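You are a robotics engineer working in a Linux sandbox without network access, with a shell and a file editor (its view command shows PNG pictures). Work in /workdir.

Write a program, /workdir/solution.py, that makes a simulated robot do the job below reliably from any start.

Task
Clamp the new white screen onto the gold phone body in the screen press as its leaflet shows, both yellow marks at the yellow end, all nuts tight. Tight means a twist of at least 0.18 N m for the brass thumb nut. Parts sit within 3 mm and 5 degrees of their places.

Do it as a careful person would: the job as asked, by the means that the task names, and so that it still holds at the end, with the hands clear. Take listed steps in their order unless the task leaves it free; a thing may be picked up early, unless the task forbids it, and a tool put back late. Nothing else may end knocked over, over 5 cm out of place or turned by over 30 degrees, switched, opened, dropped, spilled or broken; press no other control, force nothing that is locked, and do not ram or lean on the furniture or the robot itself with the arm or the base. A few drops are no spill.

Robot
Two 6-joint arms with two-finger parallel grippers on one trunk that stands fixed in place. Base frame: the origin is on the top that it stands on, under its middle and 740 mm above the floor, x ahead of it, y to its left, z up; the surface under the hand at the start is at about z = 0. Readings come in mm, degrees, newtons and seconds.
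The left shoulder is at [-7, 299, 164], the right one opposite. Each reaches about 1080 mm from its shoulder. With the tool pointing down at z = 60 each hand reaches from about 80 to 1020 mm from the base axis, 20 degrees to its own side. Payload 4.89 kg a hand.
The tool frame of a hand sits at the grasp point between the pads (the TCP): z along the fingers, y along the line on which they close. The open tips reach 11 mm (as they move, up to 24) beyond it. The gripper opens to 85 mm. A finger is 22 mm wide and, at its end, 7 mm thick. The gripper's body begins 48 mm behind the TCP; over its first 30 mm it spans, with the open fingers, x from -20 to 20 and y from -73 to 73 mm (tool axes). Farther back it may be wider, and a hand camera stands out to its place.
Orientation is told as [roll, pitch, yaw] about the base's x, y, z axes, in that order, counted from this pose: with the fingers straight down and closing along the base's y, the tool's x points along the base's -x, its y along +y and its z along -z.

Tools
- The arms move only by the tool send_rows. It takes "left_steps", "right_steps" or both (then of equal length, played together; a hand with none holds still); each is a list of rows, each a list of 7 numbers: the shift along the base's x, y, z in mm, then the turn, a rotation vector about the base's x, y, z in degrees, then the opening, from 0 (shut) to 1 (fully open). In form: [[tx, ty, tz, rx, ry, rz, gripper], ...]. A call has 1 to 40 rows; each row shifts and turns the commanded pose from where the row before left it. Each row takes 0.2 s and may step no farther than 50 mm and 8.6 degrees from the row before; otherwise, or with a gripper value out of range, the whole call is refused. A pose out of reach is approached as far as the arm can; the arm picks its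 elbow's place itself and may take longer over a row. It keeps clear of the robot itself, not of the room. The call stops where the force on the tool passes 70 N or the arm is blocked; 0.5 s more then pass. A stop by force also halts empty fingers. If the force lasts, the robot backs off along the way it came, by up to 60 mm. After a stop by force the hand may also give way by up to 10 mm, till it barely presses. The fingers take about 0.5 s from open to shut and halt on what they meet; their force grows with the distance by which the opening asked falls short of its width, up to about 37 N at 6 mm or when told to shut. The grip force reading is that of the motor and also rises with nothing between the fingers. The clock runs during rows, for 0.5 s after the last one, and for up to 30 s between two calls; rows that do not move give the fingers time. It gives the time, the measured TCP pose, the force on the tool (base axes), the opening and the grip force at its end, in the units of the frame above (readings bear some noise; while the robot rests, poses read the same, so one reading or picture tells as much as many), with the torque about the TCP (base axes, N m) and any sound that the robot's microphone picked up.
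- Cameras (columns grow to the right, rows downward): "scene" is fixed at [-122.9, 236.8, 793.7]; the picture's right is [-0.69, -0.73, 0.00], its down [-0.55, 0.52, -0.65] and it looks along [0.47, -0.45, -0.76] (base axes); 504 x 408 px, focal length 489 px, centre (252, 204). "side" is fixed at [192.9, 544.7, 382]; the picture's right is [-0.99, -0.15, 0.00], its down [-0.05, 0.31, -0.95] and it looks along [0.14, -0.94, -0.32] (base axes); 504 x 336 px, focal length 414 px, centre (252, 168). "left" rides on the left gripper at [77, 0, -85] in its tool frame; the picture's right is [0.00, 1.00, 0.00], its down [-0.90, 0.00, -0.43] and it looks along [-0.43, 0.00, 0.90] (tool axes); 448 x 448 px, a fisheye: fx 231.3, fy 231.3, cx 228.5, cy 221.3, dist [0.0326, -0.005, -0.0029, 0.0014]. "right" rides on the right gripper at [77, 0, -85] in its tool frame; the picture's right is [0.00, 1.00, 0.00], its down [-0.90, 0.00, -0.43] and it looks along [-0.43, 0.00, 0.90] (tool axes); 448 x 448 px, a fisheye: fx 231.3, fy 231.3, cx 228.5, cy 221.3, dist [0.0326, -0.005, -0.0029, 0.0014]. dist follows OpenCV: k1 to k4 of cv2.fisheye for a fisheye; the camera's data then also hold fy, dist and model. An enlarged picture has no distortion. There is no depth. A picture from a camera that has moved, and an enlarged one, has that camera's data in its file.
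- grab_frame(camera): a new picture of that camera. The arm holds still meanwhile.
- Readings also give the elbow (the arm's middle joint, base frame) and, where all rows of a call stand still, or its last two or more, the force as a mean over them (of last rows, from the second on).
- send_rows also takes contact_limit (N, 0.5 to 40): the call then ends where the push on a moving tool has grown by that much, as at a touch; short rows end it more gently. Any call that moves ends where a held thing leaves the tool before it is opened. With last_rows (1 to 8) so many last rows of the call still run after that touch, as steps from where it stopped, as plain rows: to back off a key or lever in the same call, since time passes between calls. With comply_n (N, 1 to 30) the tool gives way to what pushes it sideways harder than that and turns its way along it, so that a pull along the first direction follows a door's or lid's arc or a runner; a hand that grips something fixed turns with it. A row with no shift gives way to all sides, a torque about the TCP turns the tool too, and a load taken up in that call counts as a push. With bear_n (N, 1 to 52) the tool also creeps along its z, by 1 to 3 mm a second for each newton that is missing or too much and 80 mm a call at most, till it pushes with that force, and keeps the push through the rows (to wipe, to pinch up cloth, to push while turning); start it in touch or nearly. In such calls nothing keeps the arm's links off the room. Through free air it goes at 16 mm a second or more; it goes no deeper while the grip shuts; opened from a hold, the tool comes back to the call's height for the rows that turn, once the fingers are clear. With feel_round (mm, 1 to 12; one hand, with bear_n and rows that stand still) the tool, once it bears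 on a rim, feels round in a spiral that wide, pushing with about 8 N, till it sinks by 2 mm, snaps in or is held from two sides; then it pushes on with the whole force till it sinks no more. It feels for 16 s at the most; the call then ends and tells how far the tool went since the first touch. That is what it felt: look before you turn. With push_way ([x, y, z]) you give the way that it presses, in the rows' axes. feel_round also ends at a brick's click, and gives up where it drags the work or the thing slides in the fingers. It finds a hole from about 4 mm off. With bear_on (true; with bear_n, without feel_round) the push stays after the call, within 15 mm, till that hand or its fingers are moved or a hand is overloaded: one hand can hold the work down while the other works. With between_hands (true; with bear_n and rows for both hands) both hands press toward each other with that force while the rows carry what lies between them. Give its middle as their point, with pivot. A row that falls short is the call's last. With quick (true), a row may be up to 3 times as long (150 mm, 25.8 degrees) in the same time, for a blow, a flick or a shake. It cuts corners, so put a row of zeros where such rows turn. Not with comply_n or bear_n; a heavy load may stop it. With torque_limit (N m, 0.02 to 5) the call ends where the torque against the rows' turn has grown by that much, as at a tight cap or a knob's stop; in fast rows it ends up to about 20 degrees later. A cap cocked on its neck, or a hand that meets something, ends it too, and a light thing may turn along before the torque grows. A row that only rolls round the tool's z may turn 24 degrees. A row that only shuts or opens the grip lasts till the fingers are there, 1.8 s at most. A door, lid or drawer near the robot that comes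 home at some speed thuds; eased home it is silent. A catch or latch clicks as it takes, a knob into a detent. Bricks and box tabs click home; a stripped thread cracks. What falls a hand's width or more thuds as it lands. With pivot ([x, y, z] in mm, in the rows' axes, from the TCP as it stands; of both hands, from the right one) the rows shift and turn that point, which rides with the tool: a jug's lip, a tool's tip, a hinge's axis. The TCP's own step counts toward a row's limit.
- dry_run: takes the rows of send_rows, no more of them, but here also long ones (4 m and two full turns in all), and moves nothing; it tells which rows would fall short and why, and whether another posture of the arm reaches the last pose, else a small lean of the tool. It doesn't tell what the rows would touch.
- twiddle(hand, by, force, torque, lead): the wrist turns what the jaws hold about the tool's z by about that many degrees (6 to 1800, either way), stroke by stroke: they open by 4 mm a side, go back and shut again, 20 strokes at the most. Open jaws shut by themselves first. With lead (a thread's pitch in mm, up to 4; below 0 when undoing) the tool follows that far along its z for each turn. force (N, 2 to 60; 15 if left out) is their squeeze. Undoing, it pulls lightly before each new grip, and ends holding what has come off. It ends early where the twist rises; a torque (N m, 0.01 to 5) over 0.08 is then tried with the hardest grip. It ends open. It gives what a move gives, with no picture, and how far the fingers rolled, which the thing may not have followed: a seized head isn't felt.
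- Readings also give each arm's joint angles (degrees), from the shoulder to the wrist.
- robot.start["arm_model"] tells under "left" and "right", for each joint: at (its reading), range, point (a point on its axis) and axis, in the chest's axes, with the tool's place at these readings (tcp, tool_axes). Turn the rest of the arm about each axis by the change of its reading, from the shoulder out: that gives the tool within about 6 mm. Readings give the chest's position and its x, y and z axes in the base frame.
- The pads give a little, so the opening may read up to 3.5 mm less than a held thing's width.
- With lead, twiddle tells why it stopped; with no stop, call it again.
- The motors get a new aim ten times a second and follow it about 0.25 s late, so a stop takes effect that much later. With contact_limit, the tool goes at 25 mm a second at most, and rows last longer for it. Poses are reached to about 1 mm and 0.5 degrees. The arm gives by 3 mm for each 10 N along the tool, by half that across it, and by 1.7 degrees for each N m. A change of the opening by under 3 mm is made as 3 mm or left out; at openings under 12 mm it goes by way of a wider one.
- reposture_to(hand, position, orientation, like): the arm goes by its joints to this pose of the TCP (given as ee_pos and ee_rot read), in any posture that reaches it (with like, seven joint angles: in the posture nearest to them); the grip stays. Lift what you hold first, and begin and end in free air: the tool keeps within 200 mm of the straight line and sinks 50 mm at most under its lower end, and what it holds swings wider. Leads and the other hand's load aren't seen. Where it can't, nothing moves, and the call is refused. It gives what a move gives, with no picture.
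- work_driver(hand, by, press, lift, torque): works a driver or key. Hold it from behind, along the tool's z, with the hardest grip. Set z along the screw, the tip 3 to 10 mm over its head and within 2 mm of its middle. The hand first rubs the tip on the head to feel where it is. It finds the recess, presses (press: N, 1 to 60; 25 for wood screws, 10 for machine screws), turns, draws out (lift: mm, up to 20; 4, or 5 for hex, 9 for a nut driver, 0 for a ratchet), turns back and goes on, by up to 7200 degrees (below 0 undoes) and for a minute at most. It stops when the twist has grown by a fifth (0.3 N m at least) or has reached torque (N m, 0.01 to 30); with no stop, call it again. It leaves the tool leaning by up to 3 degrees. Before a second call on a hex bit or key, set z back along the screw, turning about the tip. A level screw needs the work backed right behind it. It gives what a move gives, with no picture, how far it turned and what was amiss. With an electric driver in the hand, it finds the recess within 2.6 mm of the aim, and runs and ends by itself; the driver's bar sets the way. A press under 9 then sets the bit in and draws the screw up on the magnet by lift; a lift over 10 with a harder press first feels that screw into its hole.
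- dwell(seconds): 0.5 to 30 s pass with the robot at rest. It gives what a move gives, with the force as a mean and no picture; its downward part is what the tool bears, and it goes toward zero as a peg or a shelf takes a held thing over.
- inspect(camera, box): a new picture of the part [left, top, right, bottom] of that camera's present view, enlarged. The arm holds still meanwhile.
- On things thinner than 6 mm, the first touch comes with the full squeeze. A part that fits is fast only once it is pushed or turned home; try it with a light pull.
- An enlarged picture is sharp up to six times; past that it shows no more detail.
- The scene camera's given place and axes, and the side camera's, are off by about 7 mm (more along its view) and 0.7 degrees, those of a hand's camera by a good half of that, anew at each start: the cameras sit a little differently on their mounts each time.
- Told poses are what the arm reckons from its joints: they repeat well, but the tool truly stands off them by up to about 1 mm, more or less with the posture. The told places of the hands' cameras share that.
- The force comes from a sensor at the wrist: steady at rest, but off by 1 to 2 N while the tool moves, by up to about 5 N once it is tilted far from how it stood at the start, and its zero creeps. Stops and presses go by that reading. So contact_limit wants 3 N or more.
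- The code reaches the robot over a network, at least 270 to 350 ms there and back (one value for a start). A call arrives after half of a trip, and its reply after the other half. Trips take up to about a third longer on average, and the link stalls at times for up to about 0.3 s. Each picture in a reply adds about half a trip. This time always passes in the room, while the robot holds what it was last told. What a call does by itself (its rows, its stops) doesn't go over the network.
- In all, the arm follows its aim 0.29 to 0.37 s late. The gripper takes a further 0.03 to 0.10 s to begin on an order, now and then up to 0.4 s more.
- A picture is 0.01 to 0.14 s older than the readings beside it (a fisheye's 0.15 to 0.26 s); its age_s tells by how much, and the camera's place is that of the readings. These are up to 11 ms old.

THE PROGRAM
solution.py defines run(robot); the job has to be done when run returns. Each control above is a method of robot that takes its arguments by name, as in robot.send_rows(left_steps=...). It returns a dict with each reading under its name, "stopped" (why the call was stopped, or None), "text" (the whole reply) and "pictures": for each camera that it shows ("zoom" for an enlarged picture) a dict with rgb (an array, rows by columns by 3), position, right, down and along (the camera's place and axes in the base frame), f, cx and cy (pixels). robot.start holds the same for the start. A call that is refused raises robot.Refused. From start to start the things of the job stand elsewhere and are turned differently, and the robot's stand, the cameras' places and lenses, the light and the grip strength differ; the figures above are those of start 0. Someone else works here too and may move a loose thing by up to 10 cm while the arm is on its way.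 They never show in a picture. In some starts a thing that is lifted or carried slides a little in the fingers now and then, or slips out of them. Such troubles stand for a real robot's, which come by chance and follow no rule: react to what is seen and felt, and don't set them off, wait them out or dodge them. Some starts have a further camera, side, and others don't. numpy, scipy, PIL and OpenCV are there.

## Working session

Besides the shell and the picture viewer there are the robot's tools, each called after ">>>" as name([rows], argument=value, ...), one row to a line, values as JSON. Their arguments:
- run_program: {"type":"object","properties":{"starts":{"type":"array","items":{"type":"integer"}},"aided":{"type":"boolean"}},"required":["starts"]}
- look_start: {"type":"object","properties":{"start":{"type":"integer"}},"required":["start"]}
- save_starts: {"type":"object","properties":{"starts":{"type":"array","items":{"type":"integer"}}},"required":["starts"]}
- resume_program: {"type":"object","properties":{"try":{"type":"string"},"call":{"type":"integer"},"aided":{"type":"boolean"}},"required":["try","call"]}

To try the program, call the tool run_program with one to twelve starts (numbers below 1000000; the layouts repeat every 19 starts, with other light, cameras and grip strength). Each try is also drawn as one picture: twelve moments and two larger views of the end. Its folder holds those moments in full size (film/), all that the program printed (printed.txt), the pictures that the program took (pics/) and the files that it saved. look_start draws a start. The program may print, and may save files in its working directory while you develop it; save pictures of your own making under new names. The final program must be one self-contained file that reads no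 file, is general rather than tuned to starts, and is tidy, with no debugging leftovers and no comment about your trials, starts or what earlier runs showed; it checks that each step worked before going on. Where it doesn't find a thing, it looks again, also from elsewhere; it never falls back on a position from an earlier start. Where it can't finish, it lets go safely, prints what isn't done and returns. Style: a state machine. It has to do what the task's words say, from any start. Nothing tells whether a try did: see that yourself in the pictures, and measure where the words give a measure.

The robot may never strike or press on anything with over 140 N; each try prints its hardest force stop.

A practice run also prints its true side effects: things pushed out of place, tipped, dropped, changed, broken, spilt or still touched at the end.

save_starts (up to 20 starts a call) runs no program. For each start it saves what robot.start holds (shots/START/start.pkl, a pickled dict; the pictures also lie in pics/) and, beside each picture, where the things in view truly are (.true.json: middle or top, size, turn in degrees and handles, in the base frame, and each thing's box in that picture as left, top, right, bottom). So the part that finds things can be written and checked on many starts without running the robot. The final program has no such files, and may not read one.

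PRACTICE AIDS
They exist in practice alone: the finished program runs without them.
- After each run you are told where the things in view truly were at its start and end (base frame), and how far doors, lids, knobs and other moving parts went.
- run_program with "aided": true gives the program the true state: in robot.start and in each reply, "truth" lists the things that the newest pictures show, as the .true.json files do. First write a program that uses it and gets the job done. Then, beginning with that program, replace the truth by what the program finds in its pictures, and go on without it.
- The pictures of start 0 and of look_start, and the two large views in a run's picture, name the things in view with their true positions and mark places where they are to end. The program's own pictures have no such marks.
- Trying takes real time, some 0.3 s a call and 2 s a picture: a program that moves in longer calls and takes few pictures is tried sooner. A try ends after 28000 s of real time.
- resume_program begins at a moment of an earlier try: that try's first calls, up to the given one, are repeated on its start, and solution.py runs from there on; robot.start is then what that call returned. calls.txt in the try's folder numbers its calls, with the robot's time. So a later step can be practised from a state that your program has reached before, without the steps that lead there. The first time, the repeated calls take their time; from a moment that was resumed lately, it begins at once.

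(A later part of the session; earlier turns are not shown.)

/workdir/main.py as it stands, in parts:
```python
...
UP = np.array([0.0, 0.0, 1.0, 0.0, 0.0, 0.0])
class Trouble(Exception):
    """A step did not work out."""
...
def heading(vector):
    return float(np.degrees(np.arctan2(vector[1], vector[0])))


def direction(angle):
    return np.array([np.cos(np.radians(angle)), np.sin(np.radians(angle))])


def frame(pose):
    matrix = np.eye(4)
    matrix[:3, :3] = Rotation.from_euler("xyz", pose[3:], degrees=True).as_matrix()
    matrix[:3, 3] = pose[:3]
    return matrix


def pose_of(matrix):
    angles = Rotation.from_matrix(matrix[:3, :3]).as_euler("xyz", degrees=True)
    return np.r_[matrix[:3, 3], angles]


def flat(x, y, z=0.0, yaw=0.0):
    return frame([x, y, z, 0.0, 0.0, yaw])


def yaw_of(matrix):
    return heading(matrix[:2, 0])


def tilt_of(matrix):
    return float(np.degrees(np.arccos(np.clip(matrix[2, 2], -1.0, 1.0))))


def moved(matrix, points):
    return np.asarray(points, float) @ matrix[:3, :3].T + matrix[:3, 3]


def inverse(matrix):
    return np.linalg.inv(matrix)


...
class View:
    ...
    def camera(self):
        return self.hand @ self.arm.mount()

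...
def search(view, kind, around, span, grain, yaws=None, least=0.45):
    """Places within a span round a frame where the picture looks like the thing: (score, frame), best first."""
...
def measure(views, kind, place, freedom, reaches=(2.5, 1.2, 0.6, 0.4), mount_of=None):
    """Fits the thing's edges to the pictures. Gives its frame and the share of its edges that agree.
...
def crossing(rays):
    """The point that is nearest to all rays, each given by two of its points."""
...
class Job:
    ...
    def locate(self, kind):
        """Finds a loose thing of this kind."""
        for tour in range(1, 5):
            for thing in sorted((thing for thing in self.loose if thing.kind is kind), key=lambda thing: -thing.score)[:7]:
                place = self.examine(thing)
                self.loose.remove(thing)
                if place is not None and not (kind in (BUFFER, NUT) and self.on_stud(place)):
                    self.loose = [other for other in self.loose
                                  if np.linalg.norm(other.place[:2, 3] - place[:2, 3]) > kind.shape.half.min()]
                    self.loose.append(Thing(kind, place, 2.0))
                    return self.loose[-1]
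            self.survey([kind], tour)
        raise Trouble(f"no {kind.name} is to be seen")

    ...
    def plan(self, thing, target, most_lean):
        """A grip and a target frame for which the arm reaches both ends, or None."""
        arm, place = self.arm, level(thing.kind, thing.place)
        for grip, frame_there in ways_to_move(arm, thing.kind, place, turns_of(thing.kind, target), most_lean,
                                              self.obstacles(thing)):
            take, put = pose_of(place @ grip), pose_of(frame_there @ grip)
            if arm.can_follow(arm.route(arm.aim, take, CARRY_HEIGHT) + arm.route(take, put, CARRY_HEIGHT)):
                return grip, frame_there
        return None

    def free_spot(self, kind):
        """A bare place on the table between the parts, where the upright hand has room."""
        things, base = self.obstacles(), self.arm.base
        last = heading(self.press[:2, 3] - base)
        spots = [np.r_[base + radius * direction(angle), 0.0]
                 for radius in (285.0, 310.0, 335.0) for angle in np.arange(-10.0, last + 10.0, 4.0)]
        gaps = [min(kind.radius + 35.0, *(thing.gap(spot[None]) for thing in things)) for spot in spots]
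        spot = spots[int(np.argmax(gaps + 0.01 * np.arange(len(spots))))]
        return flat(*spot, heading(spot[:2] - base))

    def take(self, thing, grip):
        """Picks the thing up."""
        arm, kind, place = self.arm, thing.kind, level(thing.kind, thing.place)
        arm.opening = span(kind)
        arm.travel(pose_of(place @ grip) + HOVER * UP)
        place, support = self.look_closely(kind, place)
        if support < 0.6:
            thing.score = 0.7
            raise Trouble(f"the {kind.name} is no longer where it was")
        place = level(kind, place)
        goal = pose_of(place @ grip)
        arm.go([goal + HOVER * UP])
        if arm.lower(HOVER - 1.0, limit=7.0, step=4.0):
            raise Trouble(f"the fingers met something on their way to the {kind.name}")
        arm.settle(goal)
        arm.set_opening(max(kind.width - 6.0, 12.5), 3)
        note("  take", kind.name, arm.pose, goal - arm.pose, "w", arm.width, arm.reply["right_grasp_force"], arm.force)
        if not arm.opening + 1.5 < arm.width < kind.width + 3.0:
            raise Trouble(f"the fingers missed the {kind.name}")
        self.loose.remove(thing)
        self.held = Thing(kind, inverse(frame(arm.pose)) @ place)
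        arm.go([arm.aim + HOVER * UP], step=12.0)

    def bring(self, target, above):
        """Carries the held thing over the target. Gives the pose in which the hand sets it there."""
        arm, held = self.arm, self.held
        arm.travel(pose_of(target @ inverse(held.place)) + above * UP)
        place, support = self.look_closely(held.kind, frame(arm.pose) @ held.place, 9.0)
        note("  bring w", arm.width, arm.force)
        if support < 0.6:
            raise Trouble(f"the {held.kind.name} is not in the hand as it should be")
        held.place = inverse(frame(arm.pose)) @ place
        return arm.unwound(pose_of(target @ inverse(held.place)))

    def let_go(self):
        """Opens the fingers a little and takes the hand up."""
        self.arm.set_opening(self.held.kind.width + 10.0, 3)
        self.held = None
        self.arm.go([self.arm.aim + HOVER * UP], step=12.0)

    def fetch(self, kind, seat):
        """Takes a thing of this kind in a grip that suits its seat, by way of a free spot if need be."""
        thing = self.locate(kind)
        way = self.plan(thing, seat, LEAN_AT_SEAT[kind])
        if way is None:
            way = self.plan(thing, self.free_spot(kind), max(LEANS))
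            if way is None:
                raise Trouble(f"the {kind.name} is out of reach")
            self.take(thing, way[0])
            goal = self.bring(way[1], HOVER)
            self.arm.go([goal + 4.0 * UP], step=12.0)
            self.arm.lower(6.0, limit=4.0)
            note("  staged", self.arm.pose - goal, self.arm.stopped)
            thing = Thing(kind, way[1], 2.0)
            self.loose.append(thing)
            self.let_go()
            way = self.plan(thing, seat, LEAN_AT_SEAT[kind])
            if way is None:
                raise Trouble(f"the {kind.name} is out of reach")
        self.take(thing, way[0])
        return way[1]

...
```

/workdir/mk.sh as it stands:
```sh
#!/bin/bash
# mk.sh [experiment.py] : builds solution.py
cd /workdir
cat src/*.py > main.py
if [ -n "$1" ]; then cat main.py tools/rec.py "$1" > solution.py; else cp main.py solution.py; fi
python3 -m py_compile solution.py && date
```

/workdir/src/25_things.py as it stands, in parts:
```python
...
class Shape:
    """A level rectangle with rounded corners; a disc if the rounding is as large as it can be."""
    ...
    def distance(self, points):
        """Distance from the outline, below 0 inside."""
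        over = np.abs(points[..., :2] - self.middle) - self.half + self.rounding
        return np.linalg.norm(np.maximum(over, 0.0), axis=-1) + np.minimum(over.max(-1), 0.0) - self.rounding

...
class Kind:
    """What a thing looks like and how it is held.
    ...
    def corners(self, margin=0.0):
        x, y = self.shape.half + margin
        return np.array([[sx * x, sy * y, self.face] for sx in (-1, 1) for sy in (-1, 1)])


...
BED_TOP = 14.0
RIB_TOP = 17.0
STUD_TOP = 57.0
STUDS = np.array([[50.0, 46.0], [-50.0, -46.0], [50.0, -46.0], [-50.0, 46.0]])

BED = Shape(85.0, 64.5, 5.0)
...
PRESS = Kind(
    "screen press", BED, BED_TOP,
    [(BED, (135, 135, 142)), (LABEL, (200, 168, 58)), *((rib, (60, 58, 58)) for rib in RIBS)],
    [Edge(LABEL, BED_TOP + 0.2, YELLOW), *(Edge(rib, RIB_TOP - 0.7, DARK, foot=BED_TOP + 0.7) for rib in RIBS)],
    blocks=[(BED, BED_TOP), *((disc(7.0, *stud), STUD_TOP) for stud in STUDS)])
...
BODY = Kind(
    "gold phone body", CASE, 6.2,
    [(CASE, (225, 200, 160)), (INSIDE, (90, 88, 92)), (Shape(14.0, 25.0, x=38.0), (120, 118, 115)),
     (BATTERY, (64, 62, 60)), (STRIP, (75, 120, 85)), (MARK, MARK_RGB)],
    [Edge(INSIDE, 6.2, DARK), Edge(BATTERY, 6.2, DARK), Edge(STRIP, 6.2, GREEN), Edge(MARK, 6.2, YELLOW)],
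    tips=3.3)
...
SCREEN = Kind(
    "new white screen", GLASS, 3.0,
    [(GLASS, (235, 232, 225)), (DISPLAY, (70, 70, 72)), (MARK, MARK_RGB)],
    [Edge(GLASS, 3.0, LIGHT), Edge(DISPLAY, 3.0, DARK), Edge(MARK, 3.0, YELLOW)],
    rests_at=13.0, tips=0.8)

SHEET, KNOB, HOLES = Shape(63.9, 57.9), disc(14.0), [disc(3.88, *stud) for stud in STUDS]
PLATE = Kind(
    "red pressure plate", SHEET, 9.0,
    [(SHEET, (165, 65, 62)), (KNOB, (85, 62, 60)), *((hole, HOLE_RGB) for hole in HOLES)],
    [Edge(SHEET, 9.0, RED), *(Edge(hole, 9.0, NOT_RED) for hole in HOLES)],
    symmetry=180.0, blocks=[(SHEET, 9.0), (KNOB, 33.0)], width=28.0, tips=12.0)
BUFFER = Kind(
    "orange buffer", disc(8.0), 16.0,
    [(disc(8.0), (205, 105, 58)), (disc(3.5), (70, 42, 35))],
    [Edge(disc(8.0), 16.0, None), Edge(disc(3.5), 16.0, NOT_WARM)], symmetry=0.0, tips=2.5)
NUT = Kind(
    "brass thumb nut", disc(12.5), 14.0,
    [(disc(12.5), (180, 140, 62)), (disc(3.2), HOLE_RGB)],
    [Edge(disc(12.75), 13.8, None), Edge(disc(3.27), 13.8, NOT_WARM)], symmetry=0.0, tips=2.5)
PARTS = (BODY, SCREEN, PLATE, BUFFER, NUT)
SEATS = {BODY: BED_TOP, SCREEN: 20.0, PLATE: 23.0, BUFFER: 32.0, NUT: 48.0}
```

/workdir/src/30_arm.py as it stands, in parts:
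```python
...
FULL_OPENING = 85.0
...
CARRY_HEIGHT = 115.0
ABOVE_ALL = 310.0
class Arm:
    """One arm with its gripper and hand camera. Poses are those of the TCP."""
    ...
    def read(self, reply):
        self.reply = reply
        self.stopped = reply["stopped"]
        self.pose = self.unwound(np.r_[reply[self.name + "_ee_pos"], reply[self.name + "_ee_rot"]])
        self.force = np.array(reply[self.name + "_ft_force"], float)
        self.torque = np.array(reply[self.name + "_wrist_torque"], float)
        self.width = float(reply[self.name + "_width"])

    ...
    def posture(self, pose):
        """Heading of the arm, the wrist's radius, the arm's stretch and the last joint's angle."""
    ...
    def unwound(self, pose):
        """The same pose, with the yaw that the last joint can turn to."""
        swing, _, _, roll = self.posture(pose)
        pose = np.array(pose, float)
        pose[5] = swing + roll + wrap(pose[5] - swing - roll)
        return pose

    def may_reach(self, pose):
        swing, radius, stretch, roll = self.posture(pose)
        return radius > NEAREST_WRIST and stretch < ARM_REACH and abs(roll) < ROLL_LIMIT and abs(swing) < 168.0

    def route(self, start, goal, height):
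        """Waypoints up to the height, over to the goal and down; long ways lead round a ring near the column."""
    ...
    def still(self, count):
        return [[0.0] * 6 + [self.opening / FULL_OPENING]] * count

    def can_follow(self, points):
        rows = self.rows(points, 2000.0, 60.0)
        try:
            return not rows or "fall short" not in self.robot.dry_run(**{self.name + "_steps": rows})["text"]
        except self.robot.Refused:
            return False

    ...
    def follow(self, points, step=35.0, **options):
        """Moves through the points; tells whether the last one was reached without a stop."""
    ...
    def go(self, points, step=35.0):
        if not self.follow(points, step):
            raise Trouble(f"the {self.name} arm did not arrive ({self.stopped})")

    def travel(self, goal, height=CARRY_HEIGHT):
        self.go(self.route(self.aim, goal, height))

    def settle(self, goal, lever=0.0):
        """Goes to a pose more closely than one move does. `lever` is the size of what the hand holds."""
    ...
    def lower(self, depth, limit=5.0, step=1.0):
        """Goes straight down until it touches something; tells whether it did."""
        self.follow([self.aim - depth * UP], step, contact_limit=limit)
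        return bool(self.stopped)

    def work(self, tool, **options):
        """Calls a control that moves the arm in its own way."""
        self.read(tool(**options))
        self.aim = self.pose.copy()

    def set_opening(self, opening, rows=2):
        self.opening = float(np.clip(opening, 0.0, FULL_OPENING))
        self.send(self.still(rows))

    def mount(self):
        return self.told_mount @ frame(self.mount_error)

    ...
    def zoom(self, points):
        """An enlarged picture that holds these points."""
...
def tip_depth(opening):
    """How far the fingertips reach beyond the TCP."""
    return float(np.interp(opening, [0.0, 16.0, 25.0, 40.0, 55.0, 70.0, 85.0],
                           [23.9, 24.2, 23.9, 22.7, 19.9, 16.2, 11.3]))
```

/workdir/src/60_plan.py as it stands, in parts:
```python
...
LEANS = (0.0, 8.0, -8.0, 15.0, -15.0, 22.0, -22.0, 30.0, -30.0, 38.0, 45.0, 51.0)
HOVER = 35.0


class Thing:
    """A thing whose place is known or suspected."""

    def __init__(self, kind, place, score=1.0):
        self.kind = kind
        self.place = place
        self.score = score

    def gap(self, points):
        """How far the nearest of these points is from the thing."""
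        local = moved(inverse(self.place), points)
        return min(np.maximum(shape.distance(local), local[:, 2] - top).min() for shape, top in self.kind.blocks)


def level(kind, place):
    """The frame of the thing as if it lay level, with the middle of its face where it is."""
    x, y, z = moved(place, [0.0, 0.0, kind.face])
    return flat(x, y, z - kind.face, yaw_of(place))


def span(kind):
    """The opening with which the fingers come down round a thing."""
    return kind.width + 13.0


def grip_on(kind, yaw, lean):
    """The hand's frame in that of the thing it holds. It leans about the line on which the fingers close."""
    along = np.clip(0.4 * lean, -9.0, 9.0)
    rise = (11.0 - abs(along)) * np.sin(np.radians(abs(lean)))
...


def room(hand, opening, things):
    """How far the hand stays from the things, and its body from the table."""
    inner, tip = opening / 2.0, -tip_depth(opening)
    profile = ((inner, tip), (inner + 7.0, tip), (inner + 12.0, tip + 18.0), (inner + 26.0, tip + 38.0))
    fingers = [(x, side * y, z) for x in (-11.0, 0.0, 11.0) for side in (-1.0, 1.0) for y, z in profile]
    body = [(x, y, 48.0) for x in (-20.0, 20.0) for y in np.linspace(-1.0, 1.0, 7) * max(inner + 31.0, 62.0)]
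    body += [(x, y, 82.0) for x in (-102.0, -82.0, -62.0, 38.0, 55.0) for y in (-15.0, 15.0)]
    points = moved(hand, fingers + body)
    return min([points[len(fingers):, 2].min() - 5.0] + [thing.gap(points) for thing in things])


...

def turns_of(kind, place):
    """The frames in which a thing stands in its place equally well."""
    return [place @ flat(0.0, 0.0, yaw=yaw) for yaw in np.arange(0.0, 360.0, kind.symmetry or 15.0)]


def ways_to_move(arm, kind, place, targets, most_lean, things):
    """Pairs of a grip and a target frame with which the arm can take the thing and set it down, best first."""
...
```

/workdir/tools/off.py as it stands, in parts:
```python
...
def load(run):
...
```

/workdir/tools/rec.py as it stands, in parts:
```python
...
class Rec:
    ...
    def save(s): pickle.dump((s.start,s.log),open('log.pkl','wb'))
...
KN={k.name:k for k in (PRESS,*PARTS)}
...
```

```bash
cd /workdir && python3 - <<'E'
s=open('src/25_things.py').read()
s=s.replace("SEATS = {BODY: BED_TOP, SCREEN: 20.0, PLATE: 23.0, BUFFER: 32.0, NUT: 48.0}\n","")
open('src/25_things.py','w').write(s)
s=open('src/60_plan.py').read()
s=s.replace('''        """How far the nearest of these points is from the thing."""
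        local = moved(inverse(self.place), points)
        return min(np.maximum(shape.distance(local), local[:, 2] - top).min() for shape, top in self.kind.blocks)
''','''        """How far the nearest of these points is from the thing; height above it counts fourfold."""
        local = moved(inverse(self.place), points)
        return min(np.maximum(shape.distance(local), 4.0 * (local[:, 2] - top)).min()
                   for shape, top in self.kind.blocks)
''')
i=s.index('def room('); j=s.index('def turns_of')
s=s[:i]+'''def hand_points(opening):
    """Points on the outside of the fingers, and on that of the gripper's body and the camera."""
    inner, tip = opening / 2.0, -tip_depth(opening)
    profile = ((inner, tip), (inner + 7.0, tip), (inner + 12.0, tip + 18.0), (inner + 26.0, tip + 38.0))
    fingers = [(x, side * y, z) for x in (-11.0, 0.0, 11.0) for side in (-1.0, 1.0) for y, z in profile]
    body = [(x, y, 48.0) for x in (-20.0, 20.0) for y in np.linspace(-1.0, 1.0, 7) * max(inner + 31.0, 62.0)]
    body += [(x, y, 82.0) for x in (-102.0, -82.0, -62.0, 38.0, 55.0) for y in (-15.0, 15.0)]
    return fingers, body


def awkwardness(arm, hand, opening, things):
    """How much speaks against working in this pose; infinite where it can't be done."""
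    pose = pose_of(hand)
    if not (arm.may_reach(pose) and arm.may_reach(pose + HOVER * UP)):
        return np.inf
    fingers, body = (moved(hand, points) for points in hand_points(opening))
    gaps = [(thing.gap(np.r_[fingers, body]), thing.score) for thing in things]
    if body[:, 2].min() < 12.0 or any(gap < 0.5 and score == FIXED for gap, score in gaps):
        return np.inf
    return 0.04 * abs(arm.posture(pose)[3]) + sum(4.0 * np.clip(8.0 - gap, 0.0, 16.0) for gap, _ in gaps)


'''+s[j:]
s=s.replace('''HOVER = 35.0
''','''HOVER = 35.0
LIKELY, MEASURED, FIXED = 0.7, 2.0, 3.0
''').replace('''    """A thing whose place is known or suspected."""

    def __init__(self, kind, place, score=1.0):''','''    """A thing and its place. The score is that of its likeness in a survey, or MEASURED, or FIXED."""

    def __init__(self, kind, place, score):''')
s=s.replace('''

def level(kind''','''

def apart(place, other):
    return float(np.linalg.norm(place[:2, 3] - other[:2, 3]))


def level(kind''')
open('src/60_plan.py','w').write(s)
E
cat > src/70_job.py <<'E'


# ---------------------------------------------------------------- looking and handling

SURVEYS = ((430.0, (-65.0, -15.0, 25.0, 58.0)), (330.0, (-85.0, -45.0, -5.0, 35.0, 68.0)),
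           (520.0, (-50.0, -20.0, 10.0, 40.0, 62.0)))
SEAT_HEIGHT = {BODY: BED_TOP, SCREEN: 20.3, PLATE: 23.2, BUFFER: 32.4, NUT: 48.4}
GUIDE_DEPTH = {BODY: 3.0, SCREEN: 1.0, PLATE: 31.0, BUFFER: 24.6, NUT: 8.6}
LEAN_AT_SEAT = {BODY: 30.0, SCREEN: 30.0, PLATE: 30.0, BUFFER: 30.0, NUT: 0.0}
GOOD_FIT = 0.6


def note(*a):
    print(*[np.round(x, 2).tolist() if isinstance(x, (np.ndarray, float)) else x for x in a])


class Bench:
    """What is known about the table, and the skills of the right arm there."""

    def __init__(self, robot):
        self.robot = robot
        self.arm = Arm(robot, "right")
        self.press = None
        self.things = []
        self.held = None
        self.tours = 0

    def seat(self, kind, stud=(0.0, 0.0)):
        return self.press @ flat(*stud, SEAT_HEIGHT[kind])

    def suspects(self, kind):
        return sorted((thing for thing in self.things if thing.kind is kind and thing.score < FIXED),
                      key=lambda thing: -thing.score)

    def remember(self, kind, place, score):
        """Notes a thing that was measured, in place of all that was only suspected there."""
        thing = Thing(kind, place, score)
        self.things = [other for other in self.things if other.score >= MEASURED
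                       or kind.shape.distance(moved(inverse(place), other.place[:3, 3])) > 3.0] + [thing]
        return thing

    def forget(self, kind):
        self.things = [thing for thing in self.things if thing.kind is not kind or thing.score == FIXED]

    def survey(self, kinds):
        """Looks over the table from above, each time from other places, and notes where things seem to be."""
        arm, seen = self.arm, []
        radius, headings = SURVEYS[self.tours % len(SURVEYS)]
        self.tours += 1
        arm.opening = FULL_OPENING
        for angle in headings[::-1] if arm.posture(arm.pose)[0] > 0.0 else headings:
            arm.travel(np.r_[arm.base + radius * direction(angle), 330.0, 0.0, 15.0, angle], ABOVE_ALL)
            view = arm.view()
            middle = arm.base + (radius - 70.0) * direction(angle)
            for kind in kinds:
                around, grain = flat(*middle, kind.rests_at, angle), 3.5 if kind.symmetry else 1.5
                seen += [Thing(kind, place, score) for score, place in search(view, kind, around, 300.0, grain)]
        for kind in kinds:
            self.forget(kind)
        for thing in sorted(seen, key=lambda thing: -thing.score):
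            offset, reach = thing.place[:2, 3] - arm.base, thing.kind.shape.half.min() + 8.0
            if np.linalg.norm(offset) < 680.0 and abs(heading(offset)) < 115.0 and not any(
                    other.kind is thing.kind and apart(other.place, thing.place) < reach for other in self.things):
                self.things.append(thing)

    def sight(self, kind, guess, aside):
        """Looks for a thing from high above and so far to its side. Gives the picture, its likeness and its frame."""
        arm, offset = self.arm, guess[:2, 3] - self.arm.base
        radius = np.clip(np.linalg.norm(offset) + 20.0, 260.0, 540.0)
        angle = np.clip(heading(offset), -95.0, 85.0) + np.degrees(aside / radius)
        arm.opening = FULL_OPENING
        arm.travel(np.r_[arm.base + radius * direction(angle), ABOVE_ALL, 0.0, 20.0, angle], ABOVE_ALL)
        view = arm.zoom(moved(guess, kind.corners(40.0)))
        yaws = np.r_[-12.0:13.0:3.0, 168.0:193.0:3.0] if kind.symmetry else None
        found = search(view, kind, guess, 32.0, 1.5 if kind.symmetry else 0.7, yaws)
        return (view, *found[0]) if found else (view, 0.0, guess)

    def examine(self, thing):
        """Checks a suspected thing from two places. Gives its frame, or None if it isn't there."""
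        kind, guess, views, rays = thing.kind, thing.place, [], []
        for aside in (-45.0, 45.0):
            view, score, guess = self.sight(kind, guess, aside)
            if not score:
                note("examine: nothing", kind.name, thing.score, pose_of(guess))
                return None
            views.append(view)
            rays.append((view.camera()[:3, 3], moved(guess, [0.0, 0.0, kind.face])))
        place = flat(*crossing(rays) - [0.0, 0.0, kind.face], yaw_of(guess))
        if not -20.0 < place[2, 3] < 70.0:
            note("examine: height", kind.name, thing.score, pose_of(place))
            return None
        freedom = [5.0] * 3 + [5.0 if kind.symmetry else 0.0] * 3
        place, _ = measure(views, kind, place, freedom, (4.0, 2.5, 1.2, 0.8))
        support = max(measure([view], kind, place, [5.0, 5.0, 0.0, 0.0, 0.0, freedom[5]], (1.2, 0.8))[1] for view in views)
        note("examine", kind.name, thing.score, pose_of(place), _, support)
        return place if support > GOOD_FIT and place[2, 3] > -10.0 else None

    def locate(self, kind):
        """Finds a loose thing of this kind."""
        for _ in range(len(SURVEYS) + 1):
            for thing in self.suspects(kind)[:8]:
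                if thing.score == MEASURED:
                    return thing
                place = self.examine(thing)
                self.things.remove(thing)
                if place is not None and not any(other.kind is kind and other.score == FIXED
                                                 and apart(other.place, place) < 6.0 for other in self.things):
                    return self.remember(kind, place, MEASURED)
            self.survey([kind])
        raise Trouble(f"no {kind.name} is to be seen")

    def look_closely(self, kind, guess, reach=6.0):
        """Measures a thing that is near the hand or in it. Gives its frame, or None if it isn't there."""
        view = self.arm.zoom(moved(guess, kind.corners(reach + 6.0)))
        yaws = np.arange(-2.0, 2.1) * reach / 3.0 if kind.symmetry else None
        found = search(view, kind, guess, reach, 1.0 if kind.symmetry else 0.5, yaws, 0.2)
        starts = [guess] + [place for _, place in found[:1]]
        freedom = [5.0] * 5 + [5.0 if kind.symmetry else 0.0]
        place, support = max((measure([view], kind, start, freedom) for start in starts), key=lambda fit: fit[1])
        note("  look", kind.name, pose_of(inverse(guess) @ place), support)
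        return place if support > GOOD_FIT else None

    def look_at_press(self, kind, guess):
        """Measures a thing on the press, from another side if need be. Gives its frame, or None."""
        arm, radial = self.arm, heading(guess[:2, 3] - self.arm.base)
        arm.opening = FULL_OPENING
        for turn in (0.0, -70.0, 60.0):
            yaw = radial + turn
            pose = np.r_[guess[:2, 3] + 30.0 * direction(yaw), 100.0, 0.0, 0.0, yaw]
            if arm.may_reach(pose):
                arm.travel(pose, 100.0)
                place = self.look_closely(kind, guess)
                if place is not None:
                    return place
        return None

    def calibrate(self, suspect):
        """Measures the press and the camera's seat on the hand together. Tells whether it is the press."""
        arm = self.arm
        view, score, guess = self.sight(PRESS, suspect.place, 0.0)
        if score < LIKELY:
            return False
        views, radial = [view], heading(guess[:2, 3] - arm.base)
        for turn, shift, lean in ((-120.0, 20.0, 0.0), (-40.0, -40.0, 0.0), (0.0, 60.0, 25.0), (40.0, 0.0, -15.0),
                                  (120.0, 0.0, 0.0), (80.0, 70.0, 20.0)):
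            yaw = radial + turn
            pose = np.r_[guess[:2, 3] + shift * direction(yaw), 125.0, 0.0, lean, yaw]
            if arm.may_reach(pose) and arm.can_follow(arm.route(arm.aim, pose, 125.0)):
                arm.travel(pose, 125.0)
                views.append(arm.zoom(moved(guess, PRESS.corners(5.0))))
        self.press, support = measure(views, PRESS, guess, [10.0, 10.0, 0.0, 0.0, 0.0, 5.0],
                                      (9.0, 6.0, 4.0, 2.5, 1.2, 0.6, 0.4), arm)
        note("press", score, len(views), pose_of(self.press), support, arm.mount_error)
        if support < 0.8 or len(views) < 4:
            arm.mount_error = np.zeros(6)
            return False
        return True

    def obstacles(self, but=None):
        return [thing for thing in self.things if thing.score > LIKELY and thing is not but]

    def plan(self, thing, target, most_lean):
        """A grip and a target frame for which the arm reaches both ends, or None."""
        arm, kind, place = self.arm, thing.kind, level(thing.kind, thing.place)
        for grip, there in ways_to_move(arm, kind, place, turns_of(kind, target), most_lean, self.obstacles(thing)):
            take, put = pose_of(place @ grip), pose_of(there @ grip)
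            if arm.can_follow(arm.route(arm.aim, take, CARRY_HEIGHT) + arm.route(take, put, CARRY_HEIGHT)):
                return grip, there
        return None

    def free_spot(self, kind):
        """A bare place on the table between the parts, where the upright hand has room."""
        things, base = self.obstacles(), self.arm.base
        angles = np.arange(-10.0, heading(self.press[:2, 3] - base) + 10.0, 4.0)
        spots = [np.r_[base + radius * direction(angle), 0.0] for radius in (285.0, 310.0, 335.0) for angle in angles]
        gaps = [min(kind.radius + 35.0, *(thing.gap(spot[None]) for thing in things)) for spot in spots]
        spot = spots[int(np.argmax(gaps + 0.01 * np.arange(len(spots))))]
        return flat(*spot, heading(spot[:2] - base))

    def take(self, thing, grip):
        """Picks the thing up, after a last look at it from just above."""
        arm, kind = self.arm, thing.kind
        thing.score = LIKELY + 0.01
        arm.opening = span(kind)
        arm.travel(pose_of(level(kind, thing.place) @ grip) + HOVER * UP)
        place = self.look_closely(kind, thing.place)
        if place is None:
            raise Trouble(f"the {kind.name} is no longer where it was")
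        goal = pose_of(level(kind, place) @ grip)
        arm.go([goal + HOVER * UP])
        if arm.lower(HOVER - 1.0, 7.0, 4.0):
            raise Trouble(f"the fingers met something on their way to the {kind.name}")
        arm.settle(goal)
        arm.set_opening(max(kind.width - 6.0, 12.5), 3)
        note("  take", kind.name, arm.pose, goal - arm.pose, "w", arm.width, arm.reply["right_grasp_force"], arm.force)
        if not (arm.grips() and abs(arm.width - kind.width) < 4.0):
            raise Trouble(f"the fingers missed the {kind.name}")
        self.things.remove(thing)
        if kind is SCREEN and apart(place, self.press) > PRESS.radius and place[2, 3] > 0.5 * kind.rests_at:
            self.things.append(Thing(REST, level(kind, place) @ flat(0.0, 0.0, -kind.rests_at), MEASURED))
        self.held = Thing(kind, inverse(frame(arm.pose)) @ place, MEASURED)
        arm.go([arm.aim + HOVER * UP], step=12.0)

    def bring(self, target):
        """Carries the held thing over the target and sees how it lies in the fingers. Gives the pose that sets it there."""
        arm, held = self.arm, self.held
        arm.travel(pose_of(target @ inverse(held.place)) + max(GUIDE_DEPTH[held.kind] + 15.0, 25.0) * UP)
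        place = self.look_closely(held.kind, frame(arm.pose) @ held.place, 9.0)
        if place is None:
            raise Trouble(f"the {held.kind.name} is not in the hand as it should be")
        held.place = inverse(frame(arm.pose)) @ place
        return arm.unwound(pose_of(target @ inverse(held.place)))

    def let_go(self):
        """Opens the fingers a little and takes the hand up."""
        self.held = None
        self.arm.set_opening(self.arm.width + 10.0, 3)
        self.arm.go([self.arm.aim + HOVER * UP], step=12.0)

    def set_down(self, spot):
        """Sets the held thing on the table."""
        kind, goal = self.held.kind, self.bring(spot)
        self.arm.go([goal + 12.0 * UP], step=12.0)
        self.arm.lower(15.0, 4.0)
        note("  staged", self.arm.pose - goal)
        self.let_go()
        return self.remember(kind, spot, MEASURED)

    def fetch(self, kind, seat):
        """Takes a thing of this kind in a grip that suits its seat, by way of a free spot if need be."""
        thing = self.locate(kind)
        way = self.plan(thing, seat, LEAN_AT_SEAT[kind])
        if way is None:
            way = self.plan(thing, self.free_spot(kind), max(LEANS))
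            if way is not None:
                self.take(thing, way[0])
                thing = self.set_down(way[1])
                way = self.plan(thing, seat, LEAN_AT_SEAT[kind])
        if way is None:
            thing.score = LIKELY + 0.01
            raise Trouble(f"a {kind.name} is out of reach")
        self.take(thing, way[0])
        return way[1]

    def insert(self, target, home):
        """Lowers the held thing into its guides until it is less than `home` above the target."""
        arm, kind = self.arm, self.held.kind
        depth = GUIDE_DEPTH[kind]
        for _ in range(3):
            goal = self.bring(target)
            arm.settle(goal + (depth + 1.2) * UP, kind.radius if kind.symmetry else 0.0)
            arm.lower(depth + 3.2, 5.0, 1.0 if depth > 10.0 else 0.5)
            note("  lowered", arm.pose - goal, arm.force)
            if arm.pose[2] - goal[2] > home:
                arm.work(self.robot.send_rows, right_steps=arm.still(2), bear_n=8.0, feel_round=3.0, push_way=[0.0, 0.0, -1.0])
                note("  felt", arm.pose - goal, arm.force, arm.stopped)
            if not arm.grips():
                raise Trouble(f"the {kind.name} has left the fingers")
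            if arm.pose[2] - goal[2] <= home:
                return
        raise Trouble(f"the {kind.name} does not go into its place")

    def rub_in(self, place, seat):
        """Puts a fingertip on the screen and moves it round lightly, so that it drops into the body's rim."""
        arm = self.arm
        yaw = heading(seat[:2, 3] - arm.base)
        start = np.r_[place[:2, 3], place[2, 3] + SCREEN.face + tip_depth(0.0) + 4.0, 0.0, 0.0, yaw]
        arm.opening = 0.0
        arm.travel(start + 20.0 * UP, 100.0)
        arm.go([start], step=10.0)
        if not arm.lower(8.0, 3.0, 0.5):
            raise Trouble("the fingers did not find the screen")
        middle = np.r_[seat[:2, 3], arm.aim[2:]]
        ring = [middle + np.r_[1.8 * direction(angle), 0.0, 0.0, 0.0, 0.0] for angle in range(0, 361, 45)]
        rows = arm.still(4) + arm.rows([middle, *ring, middle], 1.5, 8.0) + arm.still(2)
        arm.work(self.robot.send_rows, right_steps=rows, bear_n=4.0)
        arm.go([arm.aim + HOVER * UP], step=12.0)

    def straddle(self, nut):
        """Brings the open fingers down round a nut on its stud."""
        arm = self.arm
        yaw = arm.posture(pose_of(nut))[0]
        goal = pose_of(flat(*nut[:3, 3], yaw) @ grip_on(NUT, 0.0, 0.0))
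        arm.opening = span(NUT)
        arm.travel(goal + 20.0 * UP, goal[2] + 25.0)
        if arm.lower(19.0, 7.0, 4.0):
            raise Trouble("the fingers met something on their way to a nut")
        arm.settle(goal)

    def turn_nut(self, by, torque):
        """Turns the nut between the fingers on; tells whether the twist rose to the torque."""
        arm = self.arm
        arm.work(self.robot.twiddle, hand=arm.name, by=by, lead=THREAD_PITCH, torque=torque)
        arm.opening = arm.width
        note("  twiddle", arm.pose, arm.reply.get("fingers rolled"), arm.force, arm.stopped)
        return "rose to the torque" in (arm.stopped or "")


# ---------------------------------------------------------------- the state machine

PARKING = np.array([400.0, 430.0, 380.0, 0.0, 0.0, 0.0])
SNUG, TIGHT = 0.07, 0.3
MOST_TROUBLES = 7


def misfit(kind, place, seat):
    """How far a thing is from its seat: sideways, upward, and tilted or turned."""
    off = inverse(seat) @ place
    turn = abs((yaw_of(off) + kind.symmetry / 2.0) % kind.symmetry - kind.symmetry / 2.0) if kind.symmetry else 0.0
    return apart(off, np.eye(4)), off[2, 3], max(tilt_of(off), turn)


def sits(kind, place, seat):
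    if place is None:
        return False
    aside, above, askew = misfit(kind, place, seat)
    if kind is SCREEN:
        return aside < 2.0 and above < 1.0 and askew < 0.9
    return aside < 2.2 and above < (1.3 if kind.symmetry else 2.2) and askew < (1.8 if kind.symmetry else 5.0)


class Job:
    """Each state is a method that returns the next state. After a trouble the state is begun anew."""

    def __init__(self, robot):
        self.robot = robot
        self.bench = Bench(robot)
        self.arm = self.bench.arm
        self.stud = 0
        self.troubles = 0

    def run(self):
        state = self.find_press
        while state is not None:
            try:
                following = state()
                self.troubles = 0 if following != self.start_nut else self.troubles
            except (Trouble, self.robot.Refused) as trouble:
                print(f"{state.__name__}: {trouble}")
                self.troubles += 1
                self.recover()
                following = state
                if self.troubles >= MOST_TROUBLES:
                    print(f"Not done: {state.__name__.replace('_', ' ')} and the steps after it.")
                    following = None
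            state = following
        self.leave()

    def find_press(self):
        bench = self.bench
        if self.troubles == 0:
            Arm(self.robot, "left").travel(PARKING, PARKING[2])
        bench.survey([PRESS, *PARTS])
        note("seen", *[f"{t.kind.name.split()[-1]}:{t.score:.2f}" for t in bench.things if t.score > 0.6])
        if not any(bench.calibrate(suspect) for suspect in bench.suspects(PRESS)[:2]):
            raise Trouble("the press is not to be seen")
        bench.forget(PRESS)
        bench.remember(PRESS, bench.press, FIXED)
        return self.lay_body

    def lay_body(self):
        self.mount(BODY, self.bench.seat(BODY))
        return self.lay_screen

    def lay_screen(self):
        bench, seat = self.bench, self.bench.seat(SCREEN)
        place = bench.look_at_press(SCREEN, seat) if self.troubles else None
        if place is None or misfit(SCREEN, place, seat)[0] > 5.0 or misfit(SCREEN, place, seat)[2] > 3.0:
            body = next(thing.place for thing in bench.things if thing.kind is BODY)
            goal = bench.bring(bench.fetch(SCREEN, flat(*body[:2, 3], seat[2, 3], yaw_of(body))))
            self.arm.go([goal + 6.0 * UP], step=10.0)
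            self.arm.lower(4.0, 4.0, 0.5)
            self.arm.settle(np.r_[goal[:2], self.arm.pose[2], goal[3:]], SCREEN.radius)
            note("  screen at", self.arm.pose - goal, self.arm.force)
            bench.let_go()
            place = bench.look_at_press(SCREEN, seat)
        if place is None:
            raise Trouble("the screen is not on the body")
        bench.rub_in(place, seat)
        place = bench.look_at_press(SCREEN, seat)
        if not sits(SCREEN, place, seat):
            raise Trouble("the screen does not lie flat in the body")
        bench.forget(SCREEN)
        return self.lay_plate

    def lay_plate(self):
        self.mount(PLATE, self.bench.seat(PLATE))
        return self.put_buffer

    def put_buffer(self):
        self.mount(BUFFER, self.bench.seat(BUFFER, STUDS[self.stud]))
        self.stud = (self.stud + 1) % len(STUDS)
        return self.put_buffer if self.stud else self.start_nut

    def start_nut(self):
        bench, seat = self.bench, self.bench.seat(NUT, STUDS[self.stud])
        bench.insert(bench.fetch(NUT, seat), GUIDE_DEPTH[NUT] - 1.5)
        bench.held = None
        bench.turn_nut(360.0, SNUG)
        return self.run_nut_down

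    def run_nut_down(self):
        bench, seat = self.bench, self.bench.seat(NUT, STUDS[self.stud])
        if self.troubles:
            nut = bench.look_at_press(NUT, seat @ flat(0.0, 0.0, 3.0))
            if nut is None:
                return self.start_nut
            bench.straddle(flat(*seat[:2, 3], nut[2, 3]))
        for _ in range(6):
            snug = bench.turn_nut(1800.0, SNUG)
            height = self.arm.pose[2] - tip_depth(NUT.width) - NUT.tips - seat[2, 3]
            nut = bench.look_closely(NUT, seat @ flat(0.0, 0.0, height))
            if nut is None:
                raise Trouble("the nut is not on its stud")
            if snug and sits(NUT, nut, seat):
                break
        else:
            raise Trouble("the nut does not run down")
        bench.let_go()
        bench.remember(NUT, seat, FIXED)
        self.stud = (self.stud + 1) % len(STUDS)
        return self.start_nut if self.stud else self.tighten

    def tighten(self):
        """Tightens crosswise, round after round, until no nut turns any more."""
        bench = self.bench
        for _ in range(4):
            turned = 0.0
            for stud in STUDS:
                bench.straddle(bench.seat(NUT, stud))
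                if not bench.turn_nut(360.0, TIGHT):
                    raise Trouble("a nut does not get tight")
                turned = max(turned, abs(self.arm.reply["fingers rolled"]))
                self.arm.go([self.arm.aim + 25.0 * UP], step=12.0)
            if turned < 15.0:
                break
        return self.review

    def review(self):
        bench = self.bench
        for kind, stud in [(PLATE, (0.0, 0.0))] + [(NUT, stud) for stud in STUDS]:
            seat = bench.seat(kind, stud)
            if not sits(kind, bench.look_at_press(kind, seat), seat):
                print(f"Not sure: a {kind.name} does not seem to sit in its place.")
        print("The screen is clamped.")
        return None

    def mount(self, kind, seat):
        """Sees to it that a thing of this kind sits in the seat."""
        bench = self.bench
        place = bench.look_at_press(kind, seat) if self.troubles else None
        if not sits(kind, place, seat):
            if place is not None:
                bench.remember(kind, place, MEASURED)
            bench.insert(bench.fetch(kind, seat), 1.8 if kind is BODY else 3.0)
            bench.let_go()
            place = bench.look_at_press(kind, seat)
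            if not sits(kind, place, seat):
                raise Trouble(f"the {kind.name} does not sit in its place")
        if kind.symmetry:
            bench.forget(kind)
        bench.remember(kind, place, FIXED)

    def recover(self):
        """Sets down what the hand still holds and takes the hand up."""
        arm, bench = self.arm, self.bench
        try:
            if bench.held is not None and arm.grips():
                bench.set_down(bench.free_spot(bench.held.kind))
        except (Trouble, self.robot.Refused) as trouble:
            print(f"recover: {trouble}")
        bench.held = None
        arm.set_opening(min(arm.width + 10.0, FULL_OPENING), 3)
        arm.follow([arm.aim + max(0.0, CARRY_HEIGHT - arm.aim[2]) * UP], step=15.0)

    def leave(self):
        self.arm.follow([self.arm.aim + max(0.0, 250.0 - self.arm.aim[2]) * UP])


def run(robot):
    Job(robot).run()
E
python3 - <<'E'
s=open('/workdir/src/25_things.py').read()
s=s.replace("STUD_TOP = 57.0\n","STUD_TOP = 57.0\nTHREAD_PITCH = 1.0\n")
s=s.replace("SHEET, KNOB, HOLES","REST = Kind(\"screen rest\", Shape(55.0, 20.0), 13.0, [], [])\n\nSHEET, KNOB, HOLES")
open('/workdir/src/25_things.py','w').write(s)
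s=open('/workdir/src/30_arm.py').read()
s=s.replace("""    def mount(self):""","""    def grips(self):
        \"\"\"Tells whether something keeps the fingers from closing as far as they were told to.\"\"\"
        return self.width > self.opening + 1.5

    def mount(self):""")
open('/workdir/src/30_arm.py','w').write(s)
s=open('/workdir/tools/rec.py').read()
i=s.index('KN=')
s=s[:i]+'''KN={k.name:k for k in vars(sys.modules[__name__] if False else type('x',(),globals())).values() if isinstance(k,Kind)}
def checkpoint(j,tag):
    b=j.bench; pack=lambda T:[(t.kind.name,t.place,t.score) for t in T]
    a={k:v for k,v in vars(j.arm).items() if k not in('robot','reply')}
    ob={k:v for k,v in vars(b).items() if k not in('robot','arm','things','held')}
    oj={k:v for k,v in vars(j).items() if k not in('robot','arm','bench') and not callable(v)}
    last=max(i for i,l in enumerate(j.robot.log) if 'right_ee_pos' in l[2])+1 if j.robot.log else 0
    pickle.dump((a,ob,oj,pack(b.things),pack([b.held] if b.held else [])),open(f'cp_{last}.pkl','wb'))
    print('==',tag,'call',last,'t',j.arm.reply['time'])
def restore(robot,path):
    a,ob,oj,th,he=pickle.load(open('/workdir/runs/'+path,'rb')); un=lambda T:[Thing(KN[n],p,s) for n,p,s in T]
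    j=Job.__new__(Job); b=j.bench=Bench.__new__(Bench); j.arm=b.arm=Arm.__new__(Arm)
    vars(j.arm).update(a); vars(b).update(ob); vars(j).update(oj); j.robot=b.robot=j.arm.robot=robot
    b.things,b.held=un(th),(un(he) or [None])[0]; j.arm.read(robot.start)
    return j
def watch():
    import functools
    for n in STATE_NAMES:
        def wrapit(f):
            @functools.wraps(f)
            def g(self):
                checkpoint(self,f.__name__); return f(self)
            return g
        setattr(Job,n,wrapit(getattr(Job,n)))
STATE_NAMES=[n for n in 'lay_body lay_screen lay_plate put_buffer start_nut run_nut_down tighten review'.split() if hasattr(Job,n)]
def run(robot):
    r=Rec(robot)
    try: exp(r)
    except Exception: traceback.print_exc(file=sys.stdout)
    r.save()
'''
s=s.replace("KN={k.name:k for k in vars(sys.modules[__name__] if False else type('x',(),globals())).values() if isinstance(k,Kind)}","KN={k.name:k for k in list(globals().values()) if isinstance(k,Kind)}")
open('/workdir/tools/rec.py','w').write(s)
E
cat > tools/full.py <<'E'
def exp(robot):
    watch()
    out=open('notes.txt','w'); real=sys.stdout; sys.stdout=out
    try: Job(robot).run()
    except Exception: traceback.print_exc(file=out)
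    sys.stdout=real; out.close()
    print(*[l[:150] for l in open('notes.txt') if not l.startswith((' ','==','examine','seen','press'))][-8:],sep='',end='')
E
./mk.sh tools/full.py
```

```text
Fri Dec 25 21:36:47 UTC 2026
```

>>> run_program(starts=[1,2], aided=true)

```text
start 1: the program ran to its end; ended at 1879 s after 578 calls; force stops 0; side effects: none; picture: runs/017_start1/film.png
truly, at the start (base frame, mm): gold phone body middle [200.0, -84.0, 4.0], turned -109.0 degrees; new white screen middle [259.0, -292.0, 15.0], turned -89.0 degrees; red pressure plate middle [436.0, -238.0, 17.0], turned -6.0 degrees; orange buffer middle [324.0, -206.0, 8.0], turned 16.0 degrees; orange buffer middle [397.0, -343.0, 8.0], turned 137.0 degrees; orange buffer middle [154.0, -311.0, 8.0], turned 162.0 degrees; orange buffer middle [425.0, -129.0, 8.0], turned -67.0 degrees; brass thumb nut middle [319.0, -371.0, 7.0], turned 108.0 degrees; brass thumb nut middle [247.0, -448.0, 7.0], turned 4.0 degrees; brass thumb nut middle [461.0, -389.0, 7.0], turned 13.0 degrees; brass thumb nut middle [379.0, -452.0, 7.0], turned -102.0 degrees; screen press leaflet middle [619.0, -195.0, 133.0], turned -90.0 degrees; folded orange t-shirt middle [270.0, -712.0, 29.0], turned -89.0 degrees; folded orange t-shirt middle [277.0, -709.0, 9.0], turned -91.0 degrees; rear housing middle [356.0, 220.0, 14.0], turned -90.0 degrees; screen rest middle [259.0, -292.0, 7.0], turned -89.0 degrees
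truly, at the end (base frame, mm): gold phone body middle [357.0, -40.0, 18.0], turned -90.0 degrees; new white screen middle [356.0, -40.0, 22.0], turned -90.0 degrees; red pressure plate middle [356.0, -40.0, 40.0], turned 90.0 degrees; orange buffer middle [406.0, 7.0, 40.0], turned 26.0 degrees; orange buffer middle [307.0, -86.0, 40.0], turned 174.0 degrees; orange buffer middle [406.0, -86.0, 40.0], turned 157.0 degrees; orange buffer middle [306.0, 7.0, 40.0], turned -102.0 degrees; brass thumb nut middle [306.0, -86.0, 55.0], turned 126.0 degrees; brass thumb nut middle [406.0, -86.0, 55.0], turned 18.0 degrees; brass thumb nut middle [306.0, 6.0, 55.0], turned 44.0 degrees; brass thumb nut middle [406.0, 6.0, 55.0], turned -69.0 degrees; rear housing middle [356.0, 220.0, 14.0], turned -90.0 degrees; bar phone leaflet middle [620.0, 365.0, 133.0], turned -90.0 degrees; steel inner frame middle [416.0, 345.0, 4.0], turned -90.0 degrees; number keypad middle [416.0, 505.0, 3.0], turned -90.0 degrees; call key strip middle [346.0, 505.0, 3.0], turned -90.0 degrees
find_press: the press is not to be seen
Not sure: a red pressure plate does not seem to sit in its place.
Not sure: a brass thumb nut does not seem to sit in its place.
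Not sure: a brass thumb nut does not seem to sit in its place.
The screen is clamped.

start 2: the program ran to its end; ended at 1815 s after 572 calls; force stops 0; side effects: none; picture: runs/017_start2/film.png
truly, at the start (base frame, mm): gold phone body middle [142.0, -171.0, 4.0], turned 178.0 degrees; new white screen middle [249.0, -267.0, 15.0], turned -89.0 degrees; red pressure plate middle [447.0, -181.0, 17.0], turned 0.0 degrees; orange buffer middle [428.0, -360.0, 8.0], turned 171.0 degrees; orange buffer middle [225.0, -330.0, 8.0], turned 120.0 degrees; orange buffer middle [467.0, -488.0, 8.0], turned -128.0 degrees; orange buffer middle [271.0, -126.0, 8.0], turned -57.0 degrees; brass thumb nut middle [348.0, -307.0, 7.0], turned 52.0 degrees; brass thumb nut middle [219.0, -440.0, 7.0], turned -93.0 degrees; brass thumb nut middle [443.0, -317.0, 7.0], turned -113.0 degrees; brass thumb nut middle [271.0, -397.0, 7.0], turned -170.0 degrees; folded orange t-shirt middle [270.0, -712.0, 29.0], turned -89.0 degrees; folded orange t-shirt middle [277.0, -709.0, 9.0], turned -91.0 degrees; screen press leaflet middle [619.0, -195.0, 133.0], turned -90.0 degrees; rear housing middle [356.0, 220.0, 14.0], turned -90.0 degrees; screen rest middle [249.0, -267.0, 7.0], turned -89.0 degrees
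truly, at the end (base frame, mm): gold phone body middle [356.0, -40.0, 18.0], turned -90.0 degrees; new white screen middle [356.0, -39.0, 22.0], turned -90.0 degrees; red pressure plate middle [356.0, -39.0, 40.0], turned 90.0 degrees; orange buffer middle [406.0, -86.0, 40.0], turned -154.0 degrees; orange buffer middle [306.0, 6.0, 40.0], turned 170.0 degrees; orange buffer middle [406.0, 7.0, 40.0], turned -70.0 degrees; orange buffer middle [307.0, -86.0, 40.0], turned -84.0 degrees; brass thumb nut middle [406.0, 6.0, 55.0], turned 51.0 degrees; brass thumb nut middle [306.0, 6.0, 55.0], turned -57.0 degrees; brass thumb nut middle [306.0, -86.0, 55.0], turned -118.0 degrees; brass thumb nut middle [406.0, -86.0, 55.0], turned -148.0 degrees; rear housing middle [356.0, 220.0, 14.0], turned -90.0 degrees; bar phone leaflet middle [620.0, 365.0, 133.0], turned -90.0 degrees; number keypad middle [416.0, 505.0, 3.0], turned -90.0 degrees; steel inner frame middle [416.0, 345.0, 4.0], turned -90.0 degrees; call key strip middle [346.0, 505.0, 3.0], turned -90.0 degrees
Not sure: a red pressure plate does not seem to sit in its place.
The screen is clamped.
```

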